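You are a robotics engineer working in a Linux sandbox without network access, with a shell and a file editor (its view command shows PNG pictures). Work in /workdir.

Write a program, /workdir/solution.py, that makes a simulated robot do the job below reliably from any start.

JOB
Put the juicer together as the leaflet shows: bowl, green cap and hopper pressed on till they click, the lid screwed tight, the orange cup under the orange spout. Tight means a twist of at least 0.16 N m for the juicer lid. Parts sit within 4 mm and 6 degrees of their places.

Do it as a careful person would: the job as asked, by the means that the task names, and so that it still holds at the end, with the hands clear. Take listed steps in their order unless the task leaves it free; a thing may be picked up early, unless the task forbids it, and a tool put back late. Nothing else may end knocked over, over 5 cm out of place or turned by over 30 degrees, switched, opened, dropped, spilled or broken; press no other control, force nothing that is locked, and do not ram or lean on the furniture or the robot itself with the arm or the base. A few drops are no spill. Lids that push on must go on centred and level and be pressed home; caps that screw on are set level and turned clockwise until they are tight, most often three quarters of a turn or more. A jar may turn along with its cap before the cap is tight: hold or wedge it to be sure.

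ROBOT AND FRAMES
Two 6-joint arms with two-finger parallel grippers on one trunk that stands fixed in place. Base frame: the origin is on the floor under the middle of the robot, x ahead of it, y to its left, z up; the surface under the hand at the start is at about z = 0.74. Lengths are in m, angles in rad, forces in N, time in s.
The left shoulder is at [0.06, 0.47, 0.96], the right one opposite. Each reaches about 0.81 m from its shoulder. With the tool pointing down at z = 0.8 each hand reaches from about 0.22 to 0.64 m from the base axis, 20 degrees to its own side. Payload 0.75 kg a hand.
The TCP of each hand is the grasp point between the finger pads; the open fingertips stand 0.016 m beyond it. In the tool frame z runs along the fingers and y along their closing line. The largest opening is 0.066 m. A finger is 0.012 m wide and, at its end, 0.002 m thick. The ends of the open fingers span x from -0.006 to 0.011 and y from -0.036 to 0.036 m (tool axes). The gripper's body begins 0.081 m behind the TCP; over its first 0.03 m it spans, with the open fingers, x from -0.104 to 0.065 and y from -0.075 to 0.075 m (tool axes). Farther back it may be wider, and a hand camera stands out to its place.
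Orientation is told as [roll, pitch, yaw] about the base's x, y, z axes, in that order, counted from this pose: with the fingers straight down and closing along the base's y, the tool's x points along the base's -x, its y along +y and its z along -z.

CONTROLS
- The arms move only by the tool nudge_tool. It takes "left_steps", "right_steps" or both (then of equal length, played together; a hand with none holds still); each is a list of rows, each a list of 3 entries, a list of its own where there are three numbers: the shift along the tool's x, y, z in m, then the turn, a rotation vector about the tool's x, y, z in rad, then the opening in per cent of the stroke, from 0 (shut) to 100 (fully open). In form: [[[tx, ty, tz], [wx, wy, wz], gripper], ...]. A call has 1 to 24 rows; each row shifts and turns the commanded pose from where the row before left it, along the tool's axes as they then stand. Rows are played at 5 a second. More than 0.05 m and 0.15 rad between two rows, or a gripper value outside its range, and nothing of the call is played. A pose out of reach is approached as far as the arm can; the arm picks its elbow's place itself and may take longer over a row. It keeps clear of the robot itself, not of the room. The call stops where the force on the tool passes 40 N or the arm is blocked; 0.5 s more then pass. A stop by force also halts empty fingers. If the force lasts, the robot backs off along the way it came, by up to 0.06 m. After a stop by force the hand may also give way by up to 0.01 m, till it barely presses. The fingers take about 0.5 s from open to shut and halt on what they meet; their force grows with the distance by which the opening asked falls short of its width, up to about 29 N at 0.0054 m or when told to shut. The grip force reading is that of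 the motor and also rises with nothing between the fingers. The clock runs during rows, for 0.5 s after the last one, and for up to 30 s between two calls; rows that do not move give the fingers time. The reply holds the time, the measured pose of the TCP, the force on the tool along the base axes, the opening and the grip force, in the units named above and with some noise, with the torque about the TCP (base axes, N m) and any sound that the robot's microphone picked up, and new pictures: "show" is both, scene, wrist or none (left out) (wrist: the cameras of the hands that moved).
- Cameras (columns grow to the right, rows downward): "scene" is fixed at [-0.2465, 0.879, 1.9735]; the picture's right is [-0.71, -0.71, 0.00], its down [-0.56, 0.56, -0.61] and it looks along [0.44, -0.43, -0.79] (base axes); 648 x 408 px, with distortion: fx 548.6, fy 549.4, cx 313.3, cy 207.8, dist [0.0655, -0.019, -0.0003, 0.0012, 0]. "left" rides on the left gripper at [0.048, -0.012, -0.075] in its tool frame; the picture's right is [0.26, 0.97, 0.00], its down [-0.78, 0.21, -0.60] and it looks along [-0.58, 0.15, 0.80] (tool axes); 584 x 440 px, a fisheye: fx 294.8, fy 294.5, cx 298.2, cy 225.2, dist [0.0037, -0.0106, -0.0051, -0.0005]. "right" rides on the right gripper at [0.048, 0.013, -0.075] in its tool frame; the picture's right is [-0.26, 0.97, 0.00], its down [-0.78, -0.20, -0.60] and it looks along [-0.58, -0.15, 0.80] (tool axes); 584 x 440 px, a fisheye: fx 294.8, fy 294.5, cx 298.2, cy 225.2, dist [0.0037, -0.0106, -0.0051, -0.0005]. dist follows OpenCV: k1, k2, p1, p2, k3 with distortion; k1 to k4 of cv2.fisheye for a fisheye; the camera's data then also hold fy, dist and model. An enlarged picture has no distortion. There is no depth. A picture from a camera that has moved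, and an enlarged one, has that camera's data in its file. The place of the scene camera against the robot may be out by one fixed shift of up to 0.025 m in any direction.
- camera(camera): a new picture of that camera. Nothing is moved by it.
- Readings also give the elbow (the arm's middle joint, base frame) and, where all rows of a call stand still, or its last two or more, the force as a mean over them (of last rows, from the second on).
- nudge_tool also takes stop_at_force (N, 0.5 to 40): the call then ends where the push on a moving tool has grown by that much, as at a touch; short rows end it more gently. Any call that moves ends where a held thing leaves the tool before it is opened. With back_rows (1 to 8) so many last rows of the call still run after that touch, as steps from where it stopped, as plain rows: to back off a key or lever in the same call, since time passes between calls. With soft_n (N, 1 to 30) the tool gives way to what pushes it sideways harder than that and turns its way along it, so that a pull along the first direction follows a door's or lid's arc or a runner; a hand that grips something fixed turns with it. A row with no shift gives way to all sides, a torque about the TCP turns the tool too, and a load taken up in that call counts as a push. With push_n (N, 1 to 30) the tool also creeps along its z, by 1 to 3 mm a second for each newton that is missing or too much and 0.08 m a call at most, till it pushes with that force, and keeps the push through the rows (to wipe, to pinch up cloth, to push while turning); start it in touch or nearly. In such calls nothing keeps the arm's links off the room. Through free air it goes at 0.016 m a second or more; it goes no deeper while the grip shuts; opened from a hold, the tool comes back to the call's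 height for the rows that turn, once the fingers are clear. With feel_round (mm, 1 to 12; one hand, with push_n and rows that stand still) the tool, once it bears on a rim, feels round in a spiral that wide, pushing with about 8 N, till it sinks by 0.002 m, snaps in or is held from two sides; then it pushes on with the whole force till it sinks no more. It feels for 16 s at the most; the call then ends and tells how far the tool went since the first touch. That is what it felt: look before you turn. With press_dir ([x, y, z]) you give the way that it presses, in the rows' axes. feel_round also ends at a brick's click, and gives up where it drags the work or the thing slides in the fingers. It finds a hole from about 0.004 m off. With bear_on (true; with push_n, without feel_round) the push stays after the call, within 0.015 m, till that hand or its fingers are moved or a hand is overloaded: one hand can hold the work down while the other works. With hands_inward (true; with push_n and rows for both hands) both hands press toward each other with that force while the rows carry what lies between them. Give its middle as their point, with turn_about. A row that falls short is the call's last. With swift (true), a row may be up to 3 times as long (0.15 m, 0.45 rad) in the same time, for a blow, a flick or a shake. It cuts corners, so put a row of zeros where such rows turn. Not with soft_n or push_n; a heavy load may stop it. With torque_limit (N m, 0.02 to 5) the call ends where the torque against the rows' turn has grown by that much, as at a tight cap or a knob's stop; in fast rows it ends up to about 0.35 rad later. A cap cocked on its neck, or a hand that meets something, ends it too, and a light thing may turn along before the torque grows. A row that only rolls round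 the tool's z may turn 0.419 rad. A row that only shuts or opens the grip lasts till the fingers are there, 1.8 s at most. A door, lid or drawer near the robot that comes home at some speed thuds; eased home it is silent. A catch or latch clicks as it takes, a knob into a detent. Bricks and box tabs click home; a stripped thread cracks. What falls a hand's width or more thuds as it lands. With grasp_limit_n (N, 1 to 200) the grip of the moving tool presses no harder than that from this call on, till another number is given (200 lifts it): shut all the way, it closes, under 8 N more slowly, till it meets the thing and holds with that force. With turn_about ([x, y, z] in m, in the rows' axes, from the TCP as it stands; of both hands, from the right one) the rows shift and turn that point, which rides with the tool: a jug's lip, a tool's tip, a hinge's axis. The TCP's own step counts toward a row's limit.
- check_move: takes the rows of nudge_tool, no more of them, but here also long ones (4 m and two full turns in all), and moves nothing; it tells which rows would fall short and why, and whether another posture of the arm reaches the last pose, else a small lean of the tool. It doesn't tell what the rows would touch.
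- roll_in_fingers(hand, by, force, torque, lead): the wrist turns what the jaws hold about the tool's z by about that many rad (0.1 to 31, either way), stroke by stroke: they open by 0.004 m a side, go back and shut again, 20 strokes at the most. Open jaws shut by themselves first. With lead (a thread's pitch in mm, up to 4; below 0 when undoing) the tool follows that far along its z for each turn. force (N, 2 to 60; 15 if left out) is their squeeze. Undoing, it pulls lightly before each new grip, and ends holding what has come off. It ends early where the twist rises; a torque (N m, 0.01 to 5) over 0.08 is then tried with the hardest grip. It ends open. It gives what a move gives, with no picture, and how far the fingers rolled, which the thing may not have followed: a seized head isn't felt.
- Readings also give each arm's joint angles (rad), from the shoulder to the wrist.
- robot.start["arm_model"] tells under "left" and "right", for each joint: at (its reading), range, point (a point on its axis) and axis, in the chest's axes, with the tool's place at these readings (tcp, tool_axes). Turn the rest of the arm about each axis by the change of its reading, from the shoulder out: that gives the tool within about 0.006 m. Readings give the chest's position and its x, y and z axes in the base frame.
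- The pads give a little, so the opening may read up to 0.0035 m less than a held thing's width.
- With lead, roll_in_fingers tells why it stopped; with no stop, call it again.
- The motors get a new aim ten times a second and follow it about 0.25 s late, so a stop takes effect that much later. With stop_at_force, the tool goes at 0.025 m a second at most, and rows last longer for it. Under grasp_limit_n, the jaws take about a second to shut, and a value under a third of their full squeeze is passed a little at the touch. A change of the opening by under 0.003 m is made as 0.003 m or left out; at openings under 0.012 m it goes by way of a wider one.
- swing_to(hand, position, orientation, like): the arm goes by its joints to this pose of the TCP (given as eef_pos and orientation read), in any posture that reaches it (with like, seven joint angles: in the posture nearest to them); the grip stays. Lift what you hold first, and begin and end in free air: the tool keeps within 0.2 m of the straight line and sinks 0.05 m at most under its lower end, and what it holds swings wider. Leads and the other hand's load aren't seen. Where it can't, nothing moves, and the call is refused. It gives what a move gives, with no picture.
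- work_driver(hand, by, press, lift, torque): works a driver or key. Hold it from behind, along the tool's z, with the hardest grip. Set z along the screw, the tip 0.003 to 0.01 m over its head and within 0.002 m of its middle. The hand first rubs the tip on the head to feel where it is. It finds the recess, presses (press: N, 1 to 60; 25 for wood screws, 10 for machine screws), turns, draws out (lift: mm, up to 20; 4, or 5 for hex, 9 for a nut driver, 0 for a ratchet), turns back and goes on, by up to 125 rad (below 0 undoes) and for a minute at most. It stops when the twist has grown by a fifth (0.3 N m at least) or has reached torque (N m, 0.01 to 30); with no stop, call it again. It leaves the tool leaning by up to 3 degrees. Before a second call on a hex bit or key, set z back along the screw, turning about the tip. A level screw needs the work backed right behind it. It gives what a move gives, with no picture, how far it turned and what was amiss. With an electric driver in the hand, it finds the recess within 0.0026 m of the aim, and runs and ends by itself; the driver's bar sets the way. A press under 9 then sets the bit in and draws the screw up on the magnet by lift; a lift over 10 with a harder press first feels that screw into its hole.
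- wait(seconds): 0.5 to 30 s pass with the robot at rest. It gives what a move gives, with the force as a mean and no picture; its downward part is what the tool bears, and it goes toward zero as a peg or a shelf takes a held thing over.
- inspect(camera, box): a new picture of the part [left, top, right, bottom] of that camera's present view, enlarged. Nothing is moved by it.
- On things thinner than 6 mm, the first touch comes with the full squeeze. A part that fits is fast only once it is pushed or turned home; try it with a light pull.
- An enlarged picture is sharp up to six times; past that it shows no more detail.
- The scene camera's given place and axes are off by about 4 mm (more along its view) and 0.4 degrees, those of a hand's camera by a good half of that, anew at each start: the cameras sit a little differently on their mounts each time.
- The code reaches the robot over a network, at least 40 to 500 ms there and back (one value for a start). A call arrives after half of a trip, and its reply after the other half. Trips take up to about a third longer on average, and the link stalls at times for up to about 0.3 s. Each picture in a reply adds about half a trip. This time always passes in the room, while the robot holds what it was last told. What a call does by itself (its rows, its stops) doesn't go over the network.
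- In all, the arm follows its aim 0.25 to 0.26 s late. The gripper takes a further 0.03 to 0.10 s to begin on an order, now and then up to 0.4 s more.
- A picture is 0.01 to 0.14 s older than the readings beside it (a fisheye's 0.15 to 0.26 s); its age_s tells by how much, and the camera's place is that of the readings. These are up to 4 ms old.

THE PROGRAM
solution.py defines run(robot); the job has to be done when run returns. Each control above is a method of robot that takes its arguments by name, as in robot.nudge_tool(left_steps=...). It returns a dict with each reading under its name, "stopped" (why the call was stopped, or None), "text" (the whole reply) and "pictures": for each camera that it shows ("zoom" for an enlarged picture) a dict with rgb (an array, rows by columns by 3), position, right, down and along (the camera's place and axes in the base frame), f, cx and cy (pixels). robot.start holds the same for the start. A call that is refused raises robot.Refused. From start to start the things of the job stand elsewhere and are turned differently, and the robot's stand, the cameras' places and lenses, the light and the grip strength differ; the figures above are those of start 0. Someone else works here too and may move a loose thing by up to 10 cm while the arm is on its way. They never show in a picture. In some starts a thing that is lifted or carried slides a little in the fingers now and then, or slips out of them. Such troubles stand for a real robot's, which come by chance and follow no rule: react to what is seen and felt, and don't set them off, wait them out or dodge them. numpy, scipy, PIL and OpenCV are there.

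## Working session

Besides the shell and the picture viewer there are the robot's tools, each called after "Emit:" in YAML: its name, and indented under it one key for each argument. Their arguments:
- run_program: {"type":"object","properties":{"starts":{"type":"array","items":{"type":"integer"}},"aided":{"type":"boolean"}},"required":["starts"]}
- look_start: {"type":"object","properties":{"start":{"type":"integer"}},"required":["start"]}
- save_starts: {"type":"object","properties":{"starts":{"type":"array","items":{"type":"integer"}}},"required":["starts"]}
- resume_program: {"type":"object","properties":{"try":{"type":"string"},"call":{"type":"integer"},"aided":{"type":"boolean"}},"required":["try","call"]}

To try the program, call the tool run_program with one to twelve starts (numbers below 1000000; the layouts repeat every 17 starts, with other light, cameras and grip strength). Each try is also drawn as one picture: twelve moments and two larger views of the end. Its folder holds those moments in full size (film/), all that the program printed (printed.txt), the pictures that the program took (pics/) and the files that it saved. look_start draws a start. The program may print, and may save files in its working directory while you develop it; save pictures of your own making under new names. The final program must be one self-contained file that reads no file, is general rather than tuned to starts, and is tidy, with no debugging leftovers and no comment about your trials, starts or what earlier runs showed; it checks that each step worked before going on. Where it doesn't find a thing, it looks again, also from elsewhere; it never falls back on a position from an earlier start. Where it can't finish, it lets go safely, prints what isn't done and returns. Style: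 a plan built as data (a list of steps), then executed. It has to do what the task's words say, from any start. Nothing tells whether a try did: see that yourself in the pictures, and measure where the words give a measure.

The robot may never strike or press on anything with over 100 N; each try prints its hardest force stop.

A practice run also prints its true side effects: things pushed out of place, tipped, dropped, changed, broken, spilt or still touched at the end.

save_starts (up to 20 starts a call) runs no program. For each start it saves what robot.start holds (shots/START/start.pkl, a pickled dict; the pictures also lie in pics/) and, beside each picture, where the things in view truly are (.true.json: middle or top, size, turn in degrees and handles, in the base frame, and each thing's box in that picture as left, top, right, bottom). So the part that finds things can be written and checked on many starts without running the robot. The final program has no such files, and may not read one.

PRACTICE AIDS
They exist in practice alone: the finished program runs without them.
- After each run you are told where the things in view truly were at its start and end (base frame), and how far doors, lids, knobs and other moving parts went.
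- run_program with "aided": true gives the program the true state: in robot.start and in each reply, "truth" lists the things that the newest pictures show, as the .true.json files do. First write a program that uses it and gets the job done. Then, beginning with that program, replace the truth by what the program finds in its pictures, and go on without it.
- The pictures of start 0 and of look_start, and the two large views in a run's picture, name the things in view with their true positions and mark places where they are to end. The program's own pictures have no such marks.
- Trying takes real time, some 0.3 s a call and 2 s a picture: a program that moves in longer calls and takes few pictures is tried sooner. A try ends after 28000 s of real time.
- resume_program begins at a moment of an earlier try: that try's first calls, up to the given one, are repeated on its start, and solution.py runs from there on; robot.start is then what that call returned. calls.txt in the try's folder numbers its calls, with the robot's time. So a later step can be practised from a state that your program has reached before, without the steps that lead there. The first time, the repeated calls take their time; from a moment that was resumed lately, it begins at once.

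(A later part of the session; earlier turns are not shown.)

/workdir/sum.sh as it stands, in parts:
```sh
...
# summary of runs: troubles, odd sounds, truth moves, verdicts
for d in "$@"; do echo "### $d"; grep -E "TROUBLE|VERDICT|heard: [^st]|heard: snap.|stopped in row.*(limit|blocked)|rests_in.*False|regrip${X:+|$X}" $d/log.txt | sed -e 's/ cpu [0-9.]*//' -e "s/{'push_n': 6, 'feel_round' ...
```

Emit:
run_program:
  starts: [43,34,35,36]
  aided: true

```text
start 43: the program ran to its end; ended at 1191 s after 725 calls; force stops 0; side effects: none; picture: runs/042_start43/film.png
truly, at the start (base frame, m): juicer base middle [0.482, 0.207, 0.802], turned -88.0 degrees; juice cup middle [0.429, -0.141, 0.779], turned -24.0 degrees; pulp cup middle [0.318, -0.237, 0.779], turned 12.0 degrees; wiper frame middle [0.655, 0.616, 0.775], turned -83.0 degrees; juicer strainer middle [0.597, -0.077, 0.782], turned 6.0 degrees; juicer auger middle [0.396, -0.028, 0.787], turned 140.0 degrees; food pusher middle [0.499, -0.044, 0.786], turned -80.0 degrees; juicer bowl middle [0.363, 0.567, 0.77], turned -86.0 degrees; drip stop cap middle [0.318, 0.058, 0.751], turned -9.0 degrees; juicer lid middle [0.547, 0.459, 0.792], turned -98.0 degrees; juicer hopper middle [0.636, -0.238, 0.758], turned -165.0 degrees
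truly, at the end (base frame, m): juicer base middle [0.482, 0.207, 0.802], turned -88.0 degrees; juice cup middle [0.485, 0.088, 0.791], turned -30.0 degrees; pulp cup middle [0.477, 0.324, 0.791], turned 28.0 degrees; wiper frame middle [0.481, 0.208, 0.875], turned -100.0 degrees; juicer strainer middle [0.481, 0.207, 0.883], turned 35.0 degrees; juicer auger middle [0.482, 0.208, 0.891], turned -85.0 degrees; food pusher middle [0.48, 0.208, 0.995], turned 77.0 degrees; juicer bowl middle [0.494, 0.204, 0.865], turned -89.0 degrees; drip stop cap middle [0.484, 0.115, 0.874], turned 61.0 degrees; juicer lid middle [0.482, 0.207, 0.938], turned -155.0 degrees; juicer hopper middle [0.482, 0.207, 0.997], turned -32.0 degrees
juice cup: STAGED drop of juice cup at row 9 from 0.05
juice cup: the auger is not where it was
pulp cup: STAGED drop of pulp cup at row 2 from 0.15
cap: STAGED drop of cap at row 2 from 0.17
auger: STAGED drop of auger at row 12 from 0.09
pusher: STAGED drop of pusher at row 2 from 0.17
The juicer is put together.

start 34: the program ran to its end; ended at 3349 s after 2536 calls; force stops 0; side effects: none; picture: runs/042_start34/film.png
truly, at the start (base frame, m): juicer base middle [0.459, 0.206, 0.802], turned -2.0 degrees; juice cup middle [0.324, 0.031, 0.779], turned 159.0 degrees; pulp cup middle [0.317, -0.076, 0.779], turned -30.0 degrees; wiper frame middle [0.658, 0.704, 0.775], turned -154.0 degrees; juicer strainer middle [0.559, -0.015, 0.782], turned -88.0 degrees; juicer auger middle [0.449, 0.015, 0.787], turned -95.0 degrees; food pusher middle [0.343, -0.195, 0.786], turned -55.0 degrees; juicer bowl middle [0.375, 0.602, 0.77], turned -76.0 degrees; drip stop cap middle [0.458, -0.198, 0.751], turned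 -151.0 degrees; juicer lid middle [0.598, 0.482, 0.792], turned 166.0 degrees; juicer hopper middle [0.58, -0.209, 0.758], turned -85.0 degrees
truly, at the end (base frame, m): juicer base middle [0.459, 0.206, 0.802], turned -2.0 degrees; juice cup middle [0.578, 0.201, 0.791], turned -159.0 degrees; pulp cup middle [0.45, -0.154, 0.769], turned 116.0 degrees; wiper frame middle [0.462, 0.205, 0.875], turned -108.0 degrees; juicer strainer middle [0.46, 0.205, 0.882], turned -119.0 degrees; juicer auger middle [0.459, 0.207, 0.891], turned -79.0 degrees; food pusher middle [0.461, 0.205, 0.994], turned 6.0 degrees; juicer bowl middle [0.463, 0.217, 0.865], turned 0.0 degrees; drip stop cap middle [0.552, 0.205, 0.874], turned -78.0 degrees; juicer lid middle [0.46, 0.205, 0.938], turned 91.0 degrees; juicer hopper middle [0.46, 0.205, 0.996], turned 34.0 degrees
pulp cup: STAGED drop of pulp cup at row 12 from 0.15
pulp cup: not found: pulp cup
pulp cup: not found: pulp cup
pulp cup: not found: pulp cup
pulp cup: not found: pulp cup
pulp cup: not found: pulp cup
pulp cup: not found: pulp cup
pulp cup: not found: pulp cup
pulp cup: not found: pulp cup
pulp cup: not found: pulp cup
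GAVE UP pulp cup
strainer: the left arm was stopped in row 15 (left hand): the held thing left the tool
strainer: the strainer is not in the fingers
strainer: the left arm was stopped in row 7 (left hand): the held thing left the tool
strainer: the right arm was stopped in row 5 (right hand): the held thing left the tool
lid: STAGED drop of lid at row 6 from 0.22
hopper: STAGED drop of hopper at row 1 from 0.14
hopper: the hopper is not in the fingers
The juicer is put together.

start 35: the program ran to its end; ended at 2629 s after 1968 calls; force stops 0; side effects: none; picture: runs/042_start35/film.png
truly, at the start (base frame, m): juicer base middle [0.468, 0.276, 0.802], turned 177.0 degrees; juice cup middle [0.359, -0.018, 0.779], turned 17.0 degrees; pulp cup middle [0.433, -0.269, 0.779], turned 125.0 degrees; wiper frame middle [0.653, 0.679, 0.775], turned 0.0 degrees; juicer strainer middle [0.578, 0.072, 0.782], turned 118.0 degrees; juicer auger middle [0.315, -0.114, 0.787], turned -127.0 degrees; food pusher middle [0.444, 0.028, 0.786], turned 16.0 degrees; juicer bowl middle [0.397, 0.642, 0.77], turned -87.0 degrees; drip stop cap middle [0.457, -0.084, 0.751], turned 49.0 degrees; juicer lid middle [0.576, 0.491, 0.792], turned -19.0 degrees; juicer hopper middle [0.614, -0.13, 0.758], turned 23.0 degrees
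truly, at the end (base frame, m): juicer base middle [0.468, 0.276, 0.802], turned 177.0 degrees; juice cup middle [0.352, 0.283, 0.791], turned 65.0 degrees; pulp cup middle [0.587, 0.268, 0.791], turned -161.0 degrees; wiper frame middle [0.653, 0.679, 0.775], turned 0.0 degrees; juicer strainer middle [0.578, 0.072, 0.782], turned 118.0 degrees; juicer auger middle [0.315, -0.114, 0.787], turned -127.0 degrees; food pusher middle [0.444, 0.028, 0.786], turned 16.0 degrees; juicer bowl middle [0.482, 0.519, 0.81], turned -131.0 degrees; drip stop cap middle [0.457, -0.084, 0.751], turned 49.0 degrees; juicer lid middle [0.584, 0.493, 0.792], turned -21.0 degrees; juicer hopper middle [0.614, -0.13, 0.758], turned 23.0 degrees
juice cup: STAGED drop of juice cup at row 6 from 0.17
bowl: STAGED drop of bowl at row 12 from 0.16
bowl: not found: bowl
bowl: not found: bowl
bowl: not found: bowl
bowl: not found: bowl
bowl: not found: bowl
bowl: not found: bowl
bowl: not found: bowl
bowl: not found: bowl
bowl: not found: bowl
GAVE UP bowl
Not done (too many troubles): bowl, cap, wiper, strainer, auger, lid, hopper, pusher

start 36: the program ran to its end; ended at 631 s after 383 calls; force stops 0; side effects: none; picture: runs/042_start36/film.png
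truly, at the start (base frame, m): juicer base middle [0.397, 0.1, 0.802], turned -90.0 degrees; juice cup middle [0.241, -0.283, 0.779], turned 111.0 degrees; pulp cup middle [0.367, -0.377, 0.779], turned 58.0 degrees; wiper frame middle [0.543, 0.502, 0.775], turned -5.0 degrees; juicer strainer middle [0.364, -0.256, 0.782], turned -95.0 degrees; juicer auger middle [0.253, -0.415, 0.787], turned -158.0 degrees; food pusher middle [0.245, 0.027, 0.786], turned -33.0 degrees; juicer bowl middle [0.28, 0.401, 0.77], turned -74.0 degrees; drip stop cap middle [0.271, 0.176, 0.751], turned 21.0 degrees; juicer lid middle [0.472, 0.345, 0.792], turned -176.0 degrees; juicer hopper middle [0.522, -0.228, 0.758], turned -106.0 degrees; juicer leaflet middle [0.706, 0.141, 0.873], turned -96.0 degrees
truly, at the end (base frame, m): juicer base middle [0.397, 0.1, 0.802], turned -90.0 degrees; juice cup middle [0.397, -0.019, 0.791], turned 51.0 degrees; pulp cup middle [0.398, 0.217, 0.791], turned -105.0 degrees; wiper frame middle [0.543, 0.502, 0.775], turned -5.0 degrees; juicer strainer middle [0.364, -0.256, 0.782], turned -95.0 degrees; juicer auger middle [0.253, -0.415, 0.787], turned -158.0 degrees; food pusher middle [0.245, 0.027, 0.786], turned -33.0 degrees; juicer bowl middle [0.409, 0.097, 0.865], turned -90.0 degrees; drip stop cap middle [0.395, -0.017, 0.767], turned -19.0 degrees; juicer lid middle [0.472, 0.345, 0.792], turned -176.0 degrees; juicer hopper middle [0.522, -0.228, 0.758], turned -106.0 degrees
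pulp cup: STAGED drop of pulp cup at row 15 from 0.04
cap: STAGED drop of cap at row 6 from 0.19
cap: no arm can bring the cap to its place
cap: the cap doesn't go into its seat
cap: no arm can bring the cap to its place
cap: no arm can bring the cap to its place
cap: no arm can bring the cap to its place
cap: no arm can bring the cap to its place
cap: no arm can bring the cap to its place
cap: no arm can bring the cap to its place
cap: no arm can bring the cap to its place
GAVE UP cap
Not done (too many troubles): cap, wiper, strainer, auger, lid, hopper, pusher
```

```bash
cd /workdir/runs; f(){ sed -e 's/ cpu [0-9.]*//' -e 's/ t=[0-9.]*//' -e 's/ q5.*//' | cut -c1-${1:-170}; }; awk '/STAGED drop of pulp/{p=1} p' 042_start34/log.txt | grep -v "review\|recover" | head -42 | f 110; echo; awk '/STAGED drop of cap/{p=1} p' 042_start36/log.txt | grep -v "\] seek\|review\|recover\|vantage\|^==" | head -60 | f 130
```

```text
!! TROUBLE pulp cup STAGED drop of pulp cup at row 12 from 0.15
   TRUTH cap [0.458, -0.198, 0.751] -> [0.465, -0.207, 0.751] yaw -151.0->-152.0 tilt 0
== pulp cup call 73
   [76] seek pulp cup 0.20 n=327 d=[ 11.9 -10.    1.3] [-0.1 -0.   0. ]
   [77] seek pulp cup 0.21 n=336 d=[ 2.8 22.6 -3.7] [0.2 0.1 0. ]
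   [78] seek pulp cup 0.22 n=322 d=[-13.7  -5.5   1.9] [-0.1  0.  -0.1]
   [79] seek pulp cup 0.21 n=317 d=[  6.4 -11.8   2.1] [-0.1 -0.1  0. ]
   [80] seek pulp cup 0.28 n=340 d=[-25.2 -10.    1. ] [-0.   0.1 -0.1]
   [81] seek pulp cup 0.19 n=310 d=[13.3  5.6 -0.2] [ 0.  -0.   0.1]
  seek [81] pulp cup False merit 0.00 score 0.00 share 0.00
   [82] seek pulp cup 0.44 n=327 d=[-2.6 19.1 11. ] [ 3.8 14.4 -0.8]
   [83] seek pulp cup 0.42 n=327 d=[11.6 17.4 -2.5] [ 2.3  2.6 -2.8]
   [84] seek pulp cup 0.53 n=251 d=[24.4 15.1  5.9] [ 2.7 -9.3 -1.4]
   [85] seek pulp cup 0.44 n=337 d=[-3.8 12.3  6. ] [ 3.6 12.5  0.6]
   [86] seek pulp cup 0.22 n=337 d=[21.7 16.9 -8.5] [13.2  5.8 -3.1]
   [87] seek pulp cup 0.35 n=322 d=[ -7.6  11.8 -13.8] [ 9.7 -4.7  2. ]
  seek [87] pulp cup True merit 0.14 score 0.53 share 1.00
  scan [87] missing ['pulp cup'] pulp [-230, 401, 7] tilt 170/89
   [89] sight auger 0.63 n=352 d=[ 7.1 -1.4 -6.4] [-0.1 -0.4  0.3]
   [91] seek pulp cup 0.28 n=348 d=[-0.8  2.2  0.1] [ 0.  -0.1 -0. ]
   [92] seek pulp cup 0.20 n=317 d=[-11.5  12.8 -13.1] [ 1.2  0.6 -0.3]
  seek [92] pulp cup False merit 0.00 score 0.00 share 0.00
   [93] seek pulp cup 0.86 n=229 d=[-6.5 -7.8  0.8] [-5.4  1.8  0.1]
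   [94] seek pulp cup 0.88 n=228 d=[-6.5 11.5  2.5] [24.7  1.7 -0.4]
  seek [94] pulp cup True merit 0.25 score 0.88 share 0.99
  scan [94] missing ['pulp cup'] pulp [-4, -7, 4] tilt 89/89
   [97] sight pusher 0.80 n=288 d=[  8.3 -11.7  -4.2] [-4.8 -1.7 -0.7]
  seek [98] pulp cup False merit 0.00 score 0.00 share 0.00
  seek [98] pulp cup True merit 0.00 score 0.00 share 0.00
  scan [98] missing ['pulp cup'] pulp [-4, -7, 4] tilt 89/89
   [101] seek pulp cup 0.17 n=327 d=[ 12.9 -10.    1.5] [-0.1 -0.   0. ]
   [102] seek pulp cup 0.18 n=319 d=[ -9.3 -20.    2.5] [-0.1  0.  -0. ]
   [103] seek pulp cup 0.17 n=335 d=[31.5  8.9 -0.4] [ 0.  -0.1  0.1]
   [104] seek pulp cup 0.18 n=315 d=[ -6.8 -17.    1.8] [-0.1 -0.  -0. ]
   [105] seek pulp cup 0.18 n=310 d=[12.9  9.7  0.1] [ 0.  -0.   0.1]
   [106] seek pulp cup 0.20 n=341 d=[ 18.8 -12.1   1.6] [-0.1 -0.1  0. ]
  seek [106] pulp cup False merit 0.00 score 0.00 share 0.00
   [107] seek pulp cup 0.45 n=328 d=[-6.7 19.4  3.7] [ 4.2 17.4  0.4]
   [108] seek pulp cup 0.43 n=327 d=[-13.4  20.1 -18.7] [ 4.4 17.5  2. ]
   [109] seek pulp cup 0.54 n=245 d=[24.8 -4.9  1.7] [-4.1 -9.3 -0.3]
   [110] seek pulp cup 0.44 n=341 d=[-11.8  13.2   4.8] [ 4.7 20.6  1. ]
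   [111] seek pulp cup 0.31 n=326 d=[ -7.5 -30.8 -12.8] [-3.2 -5.  -0.4]

!! TROUBLE cap STAGED drop of cap at row 6 from 0.19
  seek [273] cap False merit 0.38 score 0.70 share 1.00
  seek [279] cap True merit 0.37 score 0.69 share 1.00
  scan [279] missing ['cap'] cap [0, -1, 0] tilt 0/178
   [281] sight pusher 0.80 n=484 d=[-5.  -0.2 -3.6] [ 0.7  0.7 -0.3]
  seek [283] cap False merit 0.30 score 0.65 share 1.00
  seek [297] cap True merit 0.38 score 0.83 share 1.00
  scan [297] missing [] cap [-3, -3, 2] tilt 179/178
!! TROUBLE cap no arm can bring the cap to its place
  seek [300] cap False merit 0.38 score 0.70 share 1.00
  scan [300] missing [] cap [0, -1, 0] tilt 0/178
  plan_route [300] left cost 1.90 direct True tilt 12 target [395.4   6.6 863. ] 0
   [302] sight cap 0.68 n=176 d=[1.2 0.6 2.8] [-0.7 -0.4 -1.3]
   [306] sight cap 0.72 n=189 d=[0.2 0.7 0.1] [ 0.1 -0.1 -0.2]
   [312] check_hold cap 0.76 n=172 d=[-2.1  3.8 -0.4] [-0.   0.1  0.2]
  pick [312] w 0.0214 f 9.3
  plan_route [312] left cost 0.49 direct True tilt 12 target [395.4   6.6 863. ] 0
   [314] check_hold cap 0.78 n=171 d=[ 0.1  0.  -0.1] [ 0.3 -0.4 -0. ]
   [315] sight base 0.71 n=1655 d=[ 0.9 -3.5 -3.4] [0.2 0.7 1.7]
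   [318] check_hold cap 0.77 n=176 d=[-0.  -0.1 -0. ] [-0.1  0.  -0. ]
   [319] sight base 0.73 n=1663 d=[-0.7  0.3  0.6] [-0.  -0.   0.2]
  offer [323] REL cap est [-0.3 -0.1 11.9] true [-0.9 -1.   9. ] tilt 180
  lower [324] {} F [ 3.5 -5.7  6.5] w 0.0214
   [325] check_hold cap 0.79 n=171 d=[0.1 0.1 0.1] [ 0.2 -0.1  0. ]
  rests_in [325] False 0.1 REL cap est [ 0.2 -0.2 11.9] true [ 0.1 -1.   9. ] tilt 180
   [326] {'push_n': 6, 'feel_round': 4} the left tool went since the first touch: [0.0007, -0.0015, -0.0056] | stopped in row 9 (l
  lower [326] {'feel_round': 4} F [-0.7  0.5 -0.6] w 0.0212
   [327] check_hold cap 0.74 n=178 d=[0.8 0.4 5.3] [ 0.8 -0.4  0. ]
  rests_in [327] False 0.2 REL cap est [ 1.1 -0.8 11.4] true [ 1.1 -2.   9. ] tilt 180
   [329] check_hold cap 0.76 n=171 d=[-0.  -0.   0.1] [-0.1  0.2 -0. ]
  lower [339] {} F [1.  1.  8.2] w 0.0212
   [340] check_hold cap 0.77 n=172 d=[0.6 0.3 1.2] [ 0.  -0.1  0. ]
  rests_in [340] False 0.2 REL cap est [ 0.8 -0.6 11.7] true [ 0.1 -2.   9. ] tilt 180
   [341] {'push_n': 6, 'feel_round': 4} the left tool went since the first touch: [0.0034, -0.0039, -0.0075] | stopped in row 9 (l
  lower [341] {'feel_round': 4} F [-3.9  4.3 -0.4] w 0.0205
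   [342] check_hold cap 0.54 n=163 d=[0.5 0.9 6.3] [14.2 -8.   0.1]
   [343] check_hold cap 0.59 n=166 d=[0.6 1.1 6.4] [14.5 -8.3  1.4]
   [343] check_hold cap 0.59 n=166 d=[1.7 1.7 4.7] [ 4.8  9.1 -0.2]
   [343] check_hold cap 0.46 n=149 d=[-6.8 -6.6  2.9] [-24.9  20.    5.3]
  rests_in [343] False 15.9 REL cap est [ 3.7 -3.8 10.4] true [ 4.1 -6.   6. ] tilt 166
   [345] check_hold cap 0.73 n=161 d=[0.2 0.3 1. ] [-1.6  2.   0. ]
  lower [355] {} F [-0.5  1.1  8.5] w 0.0205
   [356] check_hold cap 0.60 n=153 d=[ 0.1  0.2 -0.8] [ 2.  -2.2  0. ]
   [357] check_hold cap 0.58 n=159 d=[-0.3 -0.2 -1.1] [ 2.  -2.2  0.4]
   [357] check_hold cap 0.56 n=89 d=[-4.7 -4.5 -9.3] [8.7 2.5 0.2]
  rests_in [357] False 2.3 REL cap est [ 0.7 -0.5 12.4] true [ 0.1 -3.  10. ] tilt 179
!! TROUBLE cap the cap doesn't go into its seat
   [359] check_hold cap 0.60 n=158 d=[-0.1 -0.1 -0. ] [-0.1  0.  -0. ]
   [360] check_hold cap 0.58 n=164 d=[-0.2 -0.2 -0.2] [-0.  -0.1 -0. ]
   [360] check_hold cap 0.59 n=161 d=[ 0.6 -0.  -2.1] [-9.8 17.  -1.7]
!! TROUBLE cap no arm can bring the cap to its place
   [362] check_hold cap 0.60 n=157 d=[0. 0. 0.] [-0. -0. -0.]
   [363] check_hold cap 0.59 n=164 d=[ 0.   0.1 -0.1] [ 0.2 -0.2  0.1]
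   [363] check_hold cap 0.57 n=164 d=[ 0.7  0.1 -2. ] [-9.7 17.1 -1.7]
!! TROUBLE cap no arm can bring the cap to its place
   [365] check_hold cap 0.59 n=159 d=[-0.1 -0.1 -0. ] [-0.2  0.1 -0. ]
   [366] check_hold cap 0.58 n=164 d=[-0.2 -0.  -0.1] [0.1 0.  0. ]
   [366] check_hold cap 0.50 n=111 d=[-5.  -4.7 -8.3] [ 8.   3.6 -0.1]
!! TROUBLE cap no arm can bring the cap to its place
   [368] check_hold cap 0.60 n=156 d=[ 0.   0.1 -0.1] [ 0.2 -0.2  0. ]
```

```bash
cd /workdir/runs; grep -H "TROUBLE.*\(left the tool\|not in the fingers\)" */log.txt | sed -e 's/\/log.txt:!! TROUBLE//' -e 's/ the \(left\|right\) arm was stopped in//' -e 's/: the held thing left the tool//' | cut -c1-80; cat 0{28,31,34,35,36,37,41,42}*/log.txt | awk '/^== /{n=$2} /^  pick .* f [2-9][0-9]|^  pick .* f [5-9]\./{c[n]++} END{for(k in c) printf "%s %d, ",k,c[k]}'; echo; awk '/^== strainer/{p=1} /^== auger/{p=0} p' 042_start34/log.txt | grep "plan_route\|check_hold\|pick \|TROUBLE\|scan \|heard" | sed -e 's/ cpu [0-9.]*//' -e 's/ t=[0-9.]*//' | cut -c1-130 | awk '!(/check_hold/ && $4<0.4)' | head -40
```

```text
021_start3 hopper the hopper is not in the fingers as it should be
021_start3 hopper the hopper is not in the fingers as it should be
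031_start6 strainer the left arm was stopped: stopped in row 7 (left hand); the 
035_start10 wiper row 5 (left hand)
035_start10 wiper row 7 (left hand)
035_start10 strainer row 7 (right hand)
035_start10 strainer row 18 (right hand)
035_start12 auger row 5 (right hand)
039_start31 juice cup the juice cup is not in the fingers
039_start31 juice cup row 20 (right hand)
041_start33 strainer row 16 (right hand)
041_start37 wiper row 4 (left hand)
041_start37 wiper row 4 (left hand)
041_start44 strainer row 1 (left hand)
042_start34 strainer row 15 (left hand)
042_start34 strainer the strainer is not in the fingers
042_start34 strainer row 7 (left hand)
042_start34 strainer row 5 (right hand)
042_start34 hopper the hopper is not in the fingers
wiper 26, cap 52, hopper 30, strainer 34, lid 18, pulp 50, auger 21, pusher 20, bowl 27, juice 46, 
  plan_route [1474] left cost 3.14 direct True tilt 36 target [457.9 203.  840.3] 0
   [1489] check_hold strainer 0.85 n=293 d=[ 2.8  7.5 -3.6] [ 5.2 -1.2  0.7]
  pick [1489] w 0.006 f 32.9
  plan_route [1489] left cost 0.78 direct True tilt 37 target [457.9 203.  840.3] 0
   [1490] {} heard: thud | stopped in row 15 (left hand): the held thing left the tool; the commanded pose is now the measured one
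!! TROUBLE strainer the left arm was stopped in row 15 (left hand): the held thing left the tool
  scan [1506] missing ['strainer'] stra [0, -4, 0] tilt 180/180
  scan [1545] missing [] stra [-1, -5, 0] tilt 180/180
  plan_route [1545] right cost 6.88 direct False tilt 120 target [348.6 -68.6 764.4] 72
   [1556] check_hold strainer 0.47 n=502 d=[-2.5 -1.8  2. ] [-0.1 -0.4 -0.2]
   [1557] check_hold strainer 0.56 n=319 d=[-1.8 -1.9  2.2] [-0.2 -1.  -1. ]
   [1557] check_hold strainer 0.49 n=308 d=[ 1.3 -4.1  3.7] [-16.8 -11.7  -0.1]
   [1557] check_hold strainer 0.48 n=303 d=[-3.1 -1.6  1. ] [15.9  9.6 -2.4]
  pick [1557] w 0.0558 f 33.0
  plan_route [1557] right cost 1.41 direct False tilt 120 target [348.6 -68.6 764.4] 72
!! TROUBLE strainer the strainer is not in the fingers
  scan [1574] missing ['strainer'] stra [-2, -5, -1] tilt 72/72
  scan [1626] missing ['auger'] auge [61, -5, -18] tilt 57/0 stra [42, -19, 2] tilt 75/72
  scan [1640] missing ['auger'] auge [61, -5, -18] tilt 57/0 stra [42, -19, 2] tilt 74/72
  scan [1650] missing ['auger'] auge [0, -9] stra [42, -19, 2] tilt 74/72
  scan [1675] missing ['auger'] auge [44, -19, 0] tilt 3/0 stra [42, -19, 2] tilt 74/72
  scan [1702] missing ['auger'] auge [44, -19, 0] tilt 3/0 stra [42, -19, 2] tilt 74/72
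  scan [1740] missing ['auger'] auge [-69, 44, -17] tilt 74/0 stra [42, -19, 2] tilt 74/72
  scan [1787] missing ['auger'] auge [-4, 1] stra [-4, 1, -2] tilt 72/72
  scan [1792] missing ['auger', 'strainer'] auge [-4, 1] stra [-4, 1, -2] tilt 72/72
  scan [1863] missing ['auger', 'strainer'] auge [26, -13, -13] tilt 2/0 stra [-94, -130, 1] tilt 81/72
  scan [1919] missing ['auger', 'strainer'] auge [38, -6] stra [31, -6, -2] tilt 72/72
  scan [1936] missing ['auger', 'strainer'] auge [38, -6] stra [31, -6, -2] tilt 72/72
  scan [2007] missing ['strainer'] auge [1, -2] stra [31, -6, -2] tilt 72/72
  scan [2012] missing ['strainer'] auge [1, -2] stra [31, -6, -2] tilt 72/72
  scan [2053] missing ['strainer'] auge [1, -2] stra [-82, -282, 0] tilt 69/72
  scan [2056] missing ['strainer'] auge [1, -2] stra [-82, -282, 0] tilt 69/72
  scan [2066] missing ['strainer'] auge [1, -2] stra [-5, 4, 10] tilt 72/72
  scan [2085] missing [] auge [1, -2] stra [-4, 1, 3] tilt 73/72
  plan_route [2085] left cost 2.58 direct False tilt 48 target [400. 480. 740.] 0
   [2096] check_hold strainer 0.89 n=292 d=[-3.1 -9.  -9. ] [-6.  -0.1  1.9]
  pick [2096] w 0.0068 f 32.4
  plan_route [2096] left cost 1.20 direct True tilt 45 target [458.2 203.  840.3] 0
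   [2097] {} heard: thud | stopped in row 7 (left hand): the held thing left the tool; the commanded pose is now the measured one 
!! TROUBLE strainer the left arm was stopped in row 7 (left hand): the held thing left the tool
```

```bash
cd /workdir; python - <<'EOF'
import cv2,glob
a=cv2.imread(sorted(glob.glob('runs/042_start35/film/*'))[-1]); print(a.shape)
b=cv2.imread('runs/042_start35/film.png')[600:,:640]
cv2.imwrite('v/a.png',b)
EOF
```

```text
(400, 640, 3)
```

View /workdir/v/a.png

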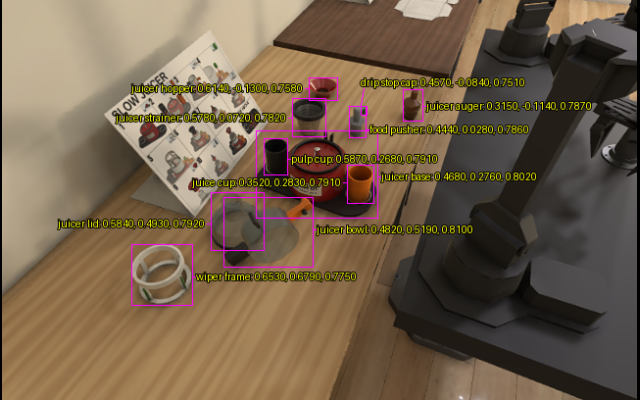

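```bash
cd /workdir/dev; wc -l *.py head.txt; cat head.txt; cat geo.py parts.py
```

```text
    33 _a.py
   350 arm.py
    23 armerr.py
    12 b_diag.py
    27 b_fit.py
    21 b_res.py
    25 b_var.py
   318 bench.py
     8 build.py
    64 bundle.py
    24 colours.py
    40 colours2.py
   163 dbg.py
    56 dl.py
     5 ed.py
    16 exp.py
    97 find.py
    20 fing.py
    35 fing2.py
    13 fmask.py
    19 fric.py
   241 geo.py
   382 job.py
    56 kin.py
     7 off.py
    67 parts.py
   224 plan.py
    21 rzmap.py
   110 shapefit.py
    41 shapes0.py
    29 shapes1.py
    15 side.py
    11 stats.py
     3 t.py
    34 t_col.py
    11 t_f.py
    14 t_find.py
    24 t_find2.py
    16 t_find3.py
    14 t_leaf.py
    43 t_plan.py
    14 t_press.py
    11 v2.py
   175 vis.py
    13 x.py
    10 x2.py
    13 x3.py
    21 x_cap.py
    37 x_drop.py
     6 head.txt
  3032 total
"""Puts the juicer together as its leaflet shows.

PLAN lists the steps. Every part is found by its colour and fitted by its edges to a model of
its shape; the same fits tell where the hands truly are and how a part lies in the fingers.
The left arm assembles, the right arm hands over what the left one cannot reach.
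"""
from collections import namedtuple
from contextlib import suppress
from functools import cached_property

import cv2
import numpy as np
from scipy.spatial import ConvexHull, cKDTree
from scipy.spatial.transform import Rotation

MM = 0.001
TABLE_Z = 0.74
UP = np.array([0.0, 0.0, 1.0])


# ------------------------------------------------------------------ geometry

def frame(p=(0, 0, 0), w=(0, 0, 0)):
    """A pose from a position and a rotation vector."""
    T = np.eye(4)
    T[:3, :3] = cv2.Rodrigues(np.array(w, float))[0]
    T[:3, 3] = p
    return T


def turn(yaw):
    return frame(w=(0, 0, yaw))


def inv(T):
    out = np.eye(4)
    out[:3, :3] = T[:3, :3].T
    out[:3, 3] = -T[:3, :3].T @ T[:3, 3]
    return out


def apply(T, points):
    return np.asarray(points) @ T[:3, :3].T + T[:3, 3]


def rotvec(T):
    return Rotation.from_matrix(T[:3, :3]).as_rotvec()


def unit(v):
    return v / np.maximum(np.linalg.norm(v, axis=-1, keepdims=True), 1e-12)


def yaw_of(T):
    return np.arctan2(T[1, 0], T[0, 0])


def slope_of(T):
    return np.arccos(np.clip(T[2, 2], -1, 1))


# -------------------------------------------------------------------- solids

class Lathe:
    """A solid of revolution; its profile (r, z in mm) runs outward, up and back in."""

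    def __init__(self, paint, profile, at=(0, 0), soft=(), glossy=False):
        self.paint, self.glossy = paint, glossy
        self.profile = np.array(profile, float) * MM
        self.at = np.array([at[0], at[1], 0]) * MM
        step = np.diff(self.profile, axis=0)
        self.length = np.linalg.norm(step, axis=1)
        self.along = unit(step)
        self.normal = self.along[:, ::-1] * (1, -1)
        self.radius = np.linalg.norm(self.at) + np.linalg.norm(self.profile, axis=1).max()
        self.rims = [k for k, (r, _) in enumerate(self.profile) if r > 0 and k not in soft]

    def edges(self, eye, spacing):
        """Points on the rims and on the outline seen from the eye, with their tangents."""
        points, tangents, e = [], [], eye - self.at
        depth = abs(e[2] - self.profile[:, 1].max() / 2)
        # Seen end on, a glossy wall mirrors what is round it, and only the near rims show.
        mirrors = self.glossy and np.hypot(e[0], e[1]) < 0.6 * depth
        for r, z in self.profile[self.rims]:
            if not mirrors or abs(e[2] - z) < depth:
                a = np.linspace(0, 2 * np.pi, max(12, int(2 * np.pi * r / spacing)), endpoint=False)
                points.append(np.c_[r * np.cos(a), r * np.sin(a), np.full(len(a), z)])
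                tangents.append(np.c_[-np.sin(a), np.cos(a), np.zeros(len(a))])
        for (r, z), (nr, nz), (dr, dz), length in zip(self.profile, self.normal, self.along, self.length):
            cos = (nr * r + nz * (z - e[2])) / (nr * np.hypot(e[0], e[1]) + 1e-12)
            if abs(cos) < 1 and length > spacing and not mirrors:
                s = np.arange(spacing / 2, length, spacing)
                for a in np.arctan2(e[1], e[0]) + np.array([-1, 1]) * np.arccos(cos):
                    t = np.array([dr * np.cos(a), dr * np.sin(a), dz])
                    points.append([r * np.cos(a), r * np.sin(a), z] + s[:, None] * t)
                    tangents.append(np.tile(t, (len(s), 1)))
        if not points:
            return np.zeros((0, 3)), np.zeros((0, 3))
        return np.vstack(points) + self.at, np.vstack(tangents)

    def surface(self, spacing):
        points = []
        for start, along, length in zip(self.profile, self.along, self.length):
            n = max(1, round(length / spacing))
            for r, z in start + along * ((np.arange(n) + 0.5) * length / n)[:, None]:
                a = np.linspace(0, 2 * np.pi, max(3, int(2 * np.pi * r / spacing)), endpoint=False) + 97 * z / MM
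                points.append(np.c_[r * np.cos(a), r * np.sin(a), np.full(len(a), z)])
        return np.vstack(points) + self.at

    def distance(self, points):
        """From each point to the surface; negative inside."""
        p = points - self.at
        d = np.c_[np.hypot(p[:, 0], p[:, 1]), p[:, 2]][:, None] - self.profile[:-1]
        s = np.clip((d * self.along).sum(2), 0, self.length)
        level = np.diff(self.profile[:, 1] > p[:, 2:], axis=1)
        walls = (level & ((d * self.normal).sum(2) * self.normal[:, 0] < 0)).sum(1)
        return np.linalg.norm(d - s[..., None] * self.along, axis=2).min(1) * (-1) ** walls

    def hit(self, eye, rays):
        """How far along each ray (in its own lengths) the solid is first met."""
        e = eye - self.at
        nr, nz = self.normal.T
        u = (self.normal * self.profile[:-1]).sum(1) - nz * e[2]
        v = -nz * rays[:, 2:]
        a = nr ** 2 * (rays[:, :2] ** 2).sum(1, keepdims=True) - v * v
        b = nr ** 2 * (rays[:, :2] @ e[:2])[:, None] - u * v
        c = nr ** 2 * (e[:2] @ e[:2]) - u * u
        root = np.sqrt(np.maximum(b * b - a * c, 0))
        first = np.full(len(rays), np.inf)
        for sign in (-1, 1):
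            t = (-b + sign * root) / np.where(a == 0, 1e-18, a)
            r = np.hypot(e[0] + t * rays[:, :1], e[1] + t * rays[:, 1:2]) - self.profile[:-1, 0]
            z = e[2] + t * rays[:, 2:] - self.profile[:-1, 1]
            s = r * self.along[:, 0] + z * self.along[:, 1]
            on = (t > 0) & (s >= 0) & (s <= self.length) & (np.abs(r * nr + z * nz) < 1e-6)
            first = np.minimum(first, np.where(on, t, np.inf).min(1))
        return first


class Hull:
    """The convex solid round some corner points (mm)."""

    def __init__(self, paint, corners):
        self.paint = paint
        self.corners = np.array(corners, float) * MM
        self.radius = np.linalg.norm(self.corners, axis=1).max()
        hull = ConvexHull(self.corners)
        self.normals, self.offsets = hull.equations[:, :3], -hull.equations[:, 3]
        self.lines = sorted((*sorted(set(hull.simplices[i]) & set(hull.simplices[j])), i, j)
                            for i, others in enumerate(hull.neighbors) for j in others
                            if i < j and self.normals[i] @ self.normals[j] < 0.9999)

    def edges(self, eye, spacing):
        facing = self.normals @ eye > self.offsets
        points, tangents = [], []
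        for a, b, i, j in self.lines:
            if facing[i] != facing[j] or (facing[i] and self.normals[i] @ self.normals[j] < 0.5):
                a, b = self.corners[[a, b]]
                n = max(1, round(np.linalg.norm(b - a) / spacing))
                points.append(a + (b - a) * ((np.arange(n) + 0.5) / n)[:, None])
                tangents.append(np.tile(unit(b - a), (n, 1)))
        return np.vstack(points), np.vstack(tangents)

    def surface(self, spacing):
        low, high = self.corners.min(0), self.corners.max(0)
        counts = np.maximum(2, np.round((high - low) / spacing)).astype(int)
        axes = [a + (b - a) * (np.arange(n) + 0.5) / n for a, b, n in zip(low, high, counts)]
        grid = np.stack(np.meshgrid(*axes), -1).reshape(-1, 3)
        gap = self.offsets - grid @ self.normals.T
        face, depth = gap.argmin(1), gap.min(1)
        points = grid + self.normals[face] * depth[:, None]
        return points[(depth > -spacing / 3) & (depth < spacing) & (self.distance(points) < 1e-6)]

    def distance(self, points):
        return (points @ self.normals.T - self.offsets).max(1)

    def hit(self, eye, rays):
        rate = rays @ self.normals.T
        t = (self.offsets - self.normals @ eye) / np.where(rate == 0, 1e-18, rate)
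        enter = np.where(rate < 0, t, -np.inf).max(1)
        leave = np.where(rate >= 0, t, np.inf).min(1)
        return np.where((enter < leave) & (leave > 0), enter, np.inf)


def box(paint, x, y, z, yaw=0.0):
    return Hull(paint, apply(turn(yaw), [(a, b, c) for a in x for b in y for c in z]))


def ring(paint, inner, outer, low, high, at=(0, 0)):
    return Lathe(paint, [(inner, low), (outer, low), (outer, high), (inner, high), (inner, low)], at, soft=(4,))


def plate(paint, half_x, half_y, radii, height):
    """A slab with rounded corners; radii are those at its +x and -x ends."""
    corners = []
    for k, (sx, sy) in enumerate([(1, 1), (-1, 1), (-1, -1), (1, -1)]):
        r = radii[sx < 0]
        corners += [(sx * (half_x - r) + r * np.cos(a), sy * (half_y - r) + r * np.sin(a), z)
                    for a in np.linspace(k, k + 1, 5) * np.pi / 2 for z in (0, height)]
    return Hull(paint, corners)


def placed(things, T):
    """The things (solids, pose), carried from the frame T into its parent."""
    return [(solids, T @ pose) for solids, pose in things]


def clearness(eye, points, things, margin=0.0006):
    """How well each point is seen from the eye past the things (solids, pose): 1 freely, little through glass, or 0."""
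    out = np.ones(len(points))
    limit = 1 - margin / np.linalg.norm(points - eye, axis=1)
    for solids, pose in things:
        back = inv(pose)
        e = apply(back, eye)
        rays = apply(back, points) - e
        passes = np.linalg.norm(np.cross(unit(rays), e), axis=1)
        for solid in solids:
            near = np.flatnonzero((passes < solid.radius) & (out > 0))
            out[near[solid.hit(e, rays[near]) < limit[near]]] *= 0.25 * (solid.paint == "glass")
    return out


def gap(points, things, far=0.04):
    """The least distance from the points to the things (solids, pose), told up to far."""
    least = far
    for solids, pose in things:
        own = apply(inv(pose), points)
        away = np.linalg.norm(own, axis=1)
        for solid in solids:
            near = away < solid.radius + least
            if near.any():
                least = min(least, solid.distance(own[near]).min())
    return least


def skin(solids, spacing):
    return np.vstack([solid.surface(spacing) for solid in solids])


def finger(side):
    """One finger in the tool frame, with the jaws shut."""
    def section(z, x0, x1, y0, y1):
        return [(x, side * y, z) for x in (x0, x1) for y in (y0, y1)]
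    tip, neck = section(15.2, -1, 8.4, 0, 2.5), section(-20, -13.2, 15.6, 3, 17)
    return [Hull("black", tip + neck),
            Hull("black", neck + section(-34, -19, 19, 4, 23) + section(-46, -25, 28, 4, 25)
                 + section(-57, -29, 29, 4, 25) + section(-80, -20, 22, 4, 25))]
from geo import *


# --------------------------------------------------------------------- parts
# Each part stands on z = 0 with its axis through the origin.

def cup(paint):
    return [Lathe(paint, [(0, 0), (26.5, 0), (30, 78), (27.4, 78), (24, 3), (0, 3)], soft=(4,), glossy=paint == "black")]


def cup_ring(x):
    return Lathe("steel", [(33.2, 11.5), (33.2, 18), (30.3, 18), (28.8, 15.5), (28.8, 11.5)], (x, 0), soft=(0, 4))


def prong(side):
    return Hull("black", [(side * x, y, z) for y in (64.8, 72.6)
                          for x, z in ((5.2, 93), (11.9, 93), (5.2, 119), (11.9, 124.6), (8.9, 124.6))])


# In the order in which they are sought: the least mistakable first.
SHAPES = {
    "base": [plate("black", 157.6, 75.8, (59, 36.5), 11.5),
             Lathe("red", [(74.1, 11.5), (75.8, 86), (74, 95.2), (0, 95.2)], soft=(1,)),
             Lathe("black", [(64, 95.2), (64, 105), (61, 105), (59, 102.7), (59, 95.2)]),
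             Lathe("steel", [(6.8, 95.2), (6.8, 122.8), (4.9, 125.3), (0, 125.3)], soft=(0,)),
             cup_ring(118.1), cup_ring(-118.1), prong(1), prong(-1)],
    "bowl": [Lathe("glass", [(9.3, 0), (57, 0), (58, 60), (55, 60), (55, 5.3), (8, 5.3)]),
             box("orange", (56.5, 113.4), (-10.2, 10.2), (13.2, 26.5)),
             Lathe("black", [(5.6, 26.5), (5.6, 35.5), (0, 35.5)], (92, 0)),
             box("black", (-107.5, -56.3), (-15.5, 15.5), (14, 32.2)),
             box("black", (-3.7, 3.7), (57.4, 81.2), (13.7, 43.2))],
    "lid": [ring("black", 59, 62.5, 0, 10),
            Lathe("glass", [(56, 10), (56, 43), (23, 56), (23, 105), (20, 105), (20, 56)], soft=(0,))],
    "wiper": [ring("white", 44.3, 53.6, 0, 6.8), ring("white", 44.3, 50.1, 56, 70)],
    "strainer": [Lathe("black", [(0, 0), (25, 0), (25, 3), (0, 3)]),
                 Lathe("mesh", [(25, 3), (38.6, 72)], soft=(0, 1)),
                 Lathe("black", [(38.6, 72), (49.1, 72), (49.1, 85), (41, 85), (38.6, 72)], soft=(4,))],
    "hopper": [Lathe("red", [(24.5, 0), (27.3, 0), (27.3, 13), (47, 36), (44, 36), (26, 15), (19.5, 15),
                             (19.5, 12), (24.5, 12), (24.5, 0)], soft=(8, 9))],
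    "juice cup": cup("orange"),
    "auger": [Lathe("brown", [(0, 0), (17, 0), (24.5, 22), (28.5, 44), (27.4, 56.5), (10, 69.3), (10, 91.7), (8, 94), (0, 94)],
                    soft=(2, 3))],
    "cap": [Lathe("green", [(0, 10), (6, 10), (6, 0), (10.9, 0), (10.9, 20), (8.9, 22), (0, 22)], soft=(1,))],
    "pusher": [Lathe("grey", [(0, 0), (14, 0), (18, 3.5), (18, 45), (24, 45), (24, 49), (11, 49),
                              (13, 88), (10, 92), (0, 92)])],
    "pulp cup": cup("black"),
    "leaflet": [Hull("print", [(x, y + d, z) for x in (-210, 210) for y, z in ((-97, 4), (54, 264)) for d in (0, 2)])],
}
ROUND = set(SHAPES) - {"base", "bowl", "leaflet"}
SKINS = {name: skin(solids, 0.011) for name, solids in SHAPES.items()}

# The tilts (degrees) at which the round parts lie on their sides, and those at which they lie head down.
LYING = {"juice cup": 87, "pulp cup": 87, "cap": 90, "wiper": 93, "strainer": 72, "auger": 81, "lid": 115, "hopper": 61,
         "pusher": 82}
TOPPLED = {"juice cup": 180, "pulp cup": 180, "cap": 180, "wiper": 180, "strainer": 180, "auger": 116, "lid": 180,
           "hopper": 180, "pusher": 106}


def middle_of(name):
    return UP * (SKINS[name][:, 2].max() + SKINS[name][:, 2].min()) / 2


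def on_side(name, tilt):
    """The pose of a round part that lies at that tilt on z = 0, with its middle over the origin."""
    r, z = np.vstack([solid.profile for solid in SHAPES[name]]).T
    foot = (-middle_of(name)[2] * np.sin(tilt), 0, (r * np.sin(tilt) - z * np.cos(tilt)).max())
    return frame(foot, (0, tilt, 0))
```

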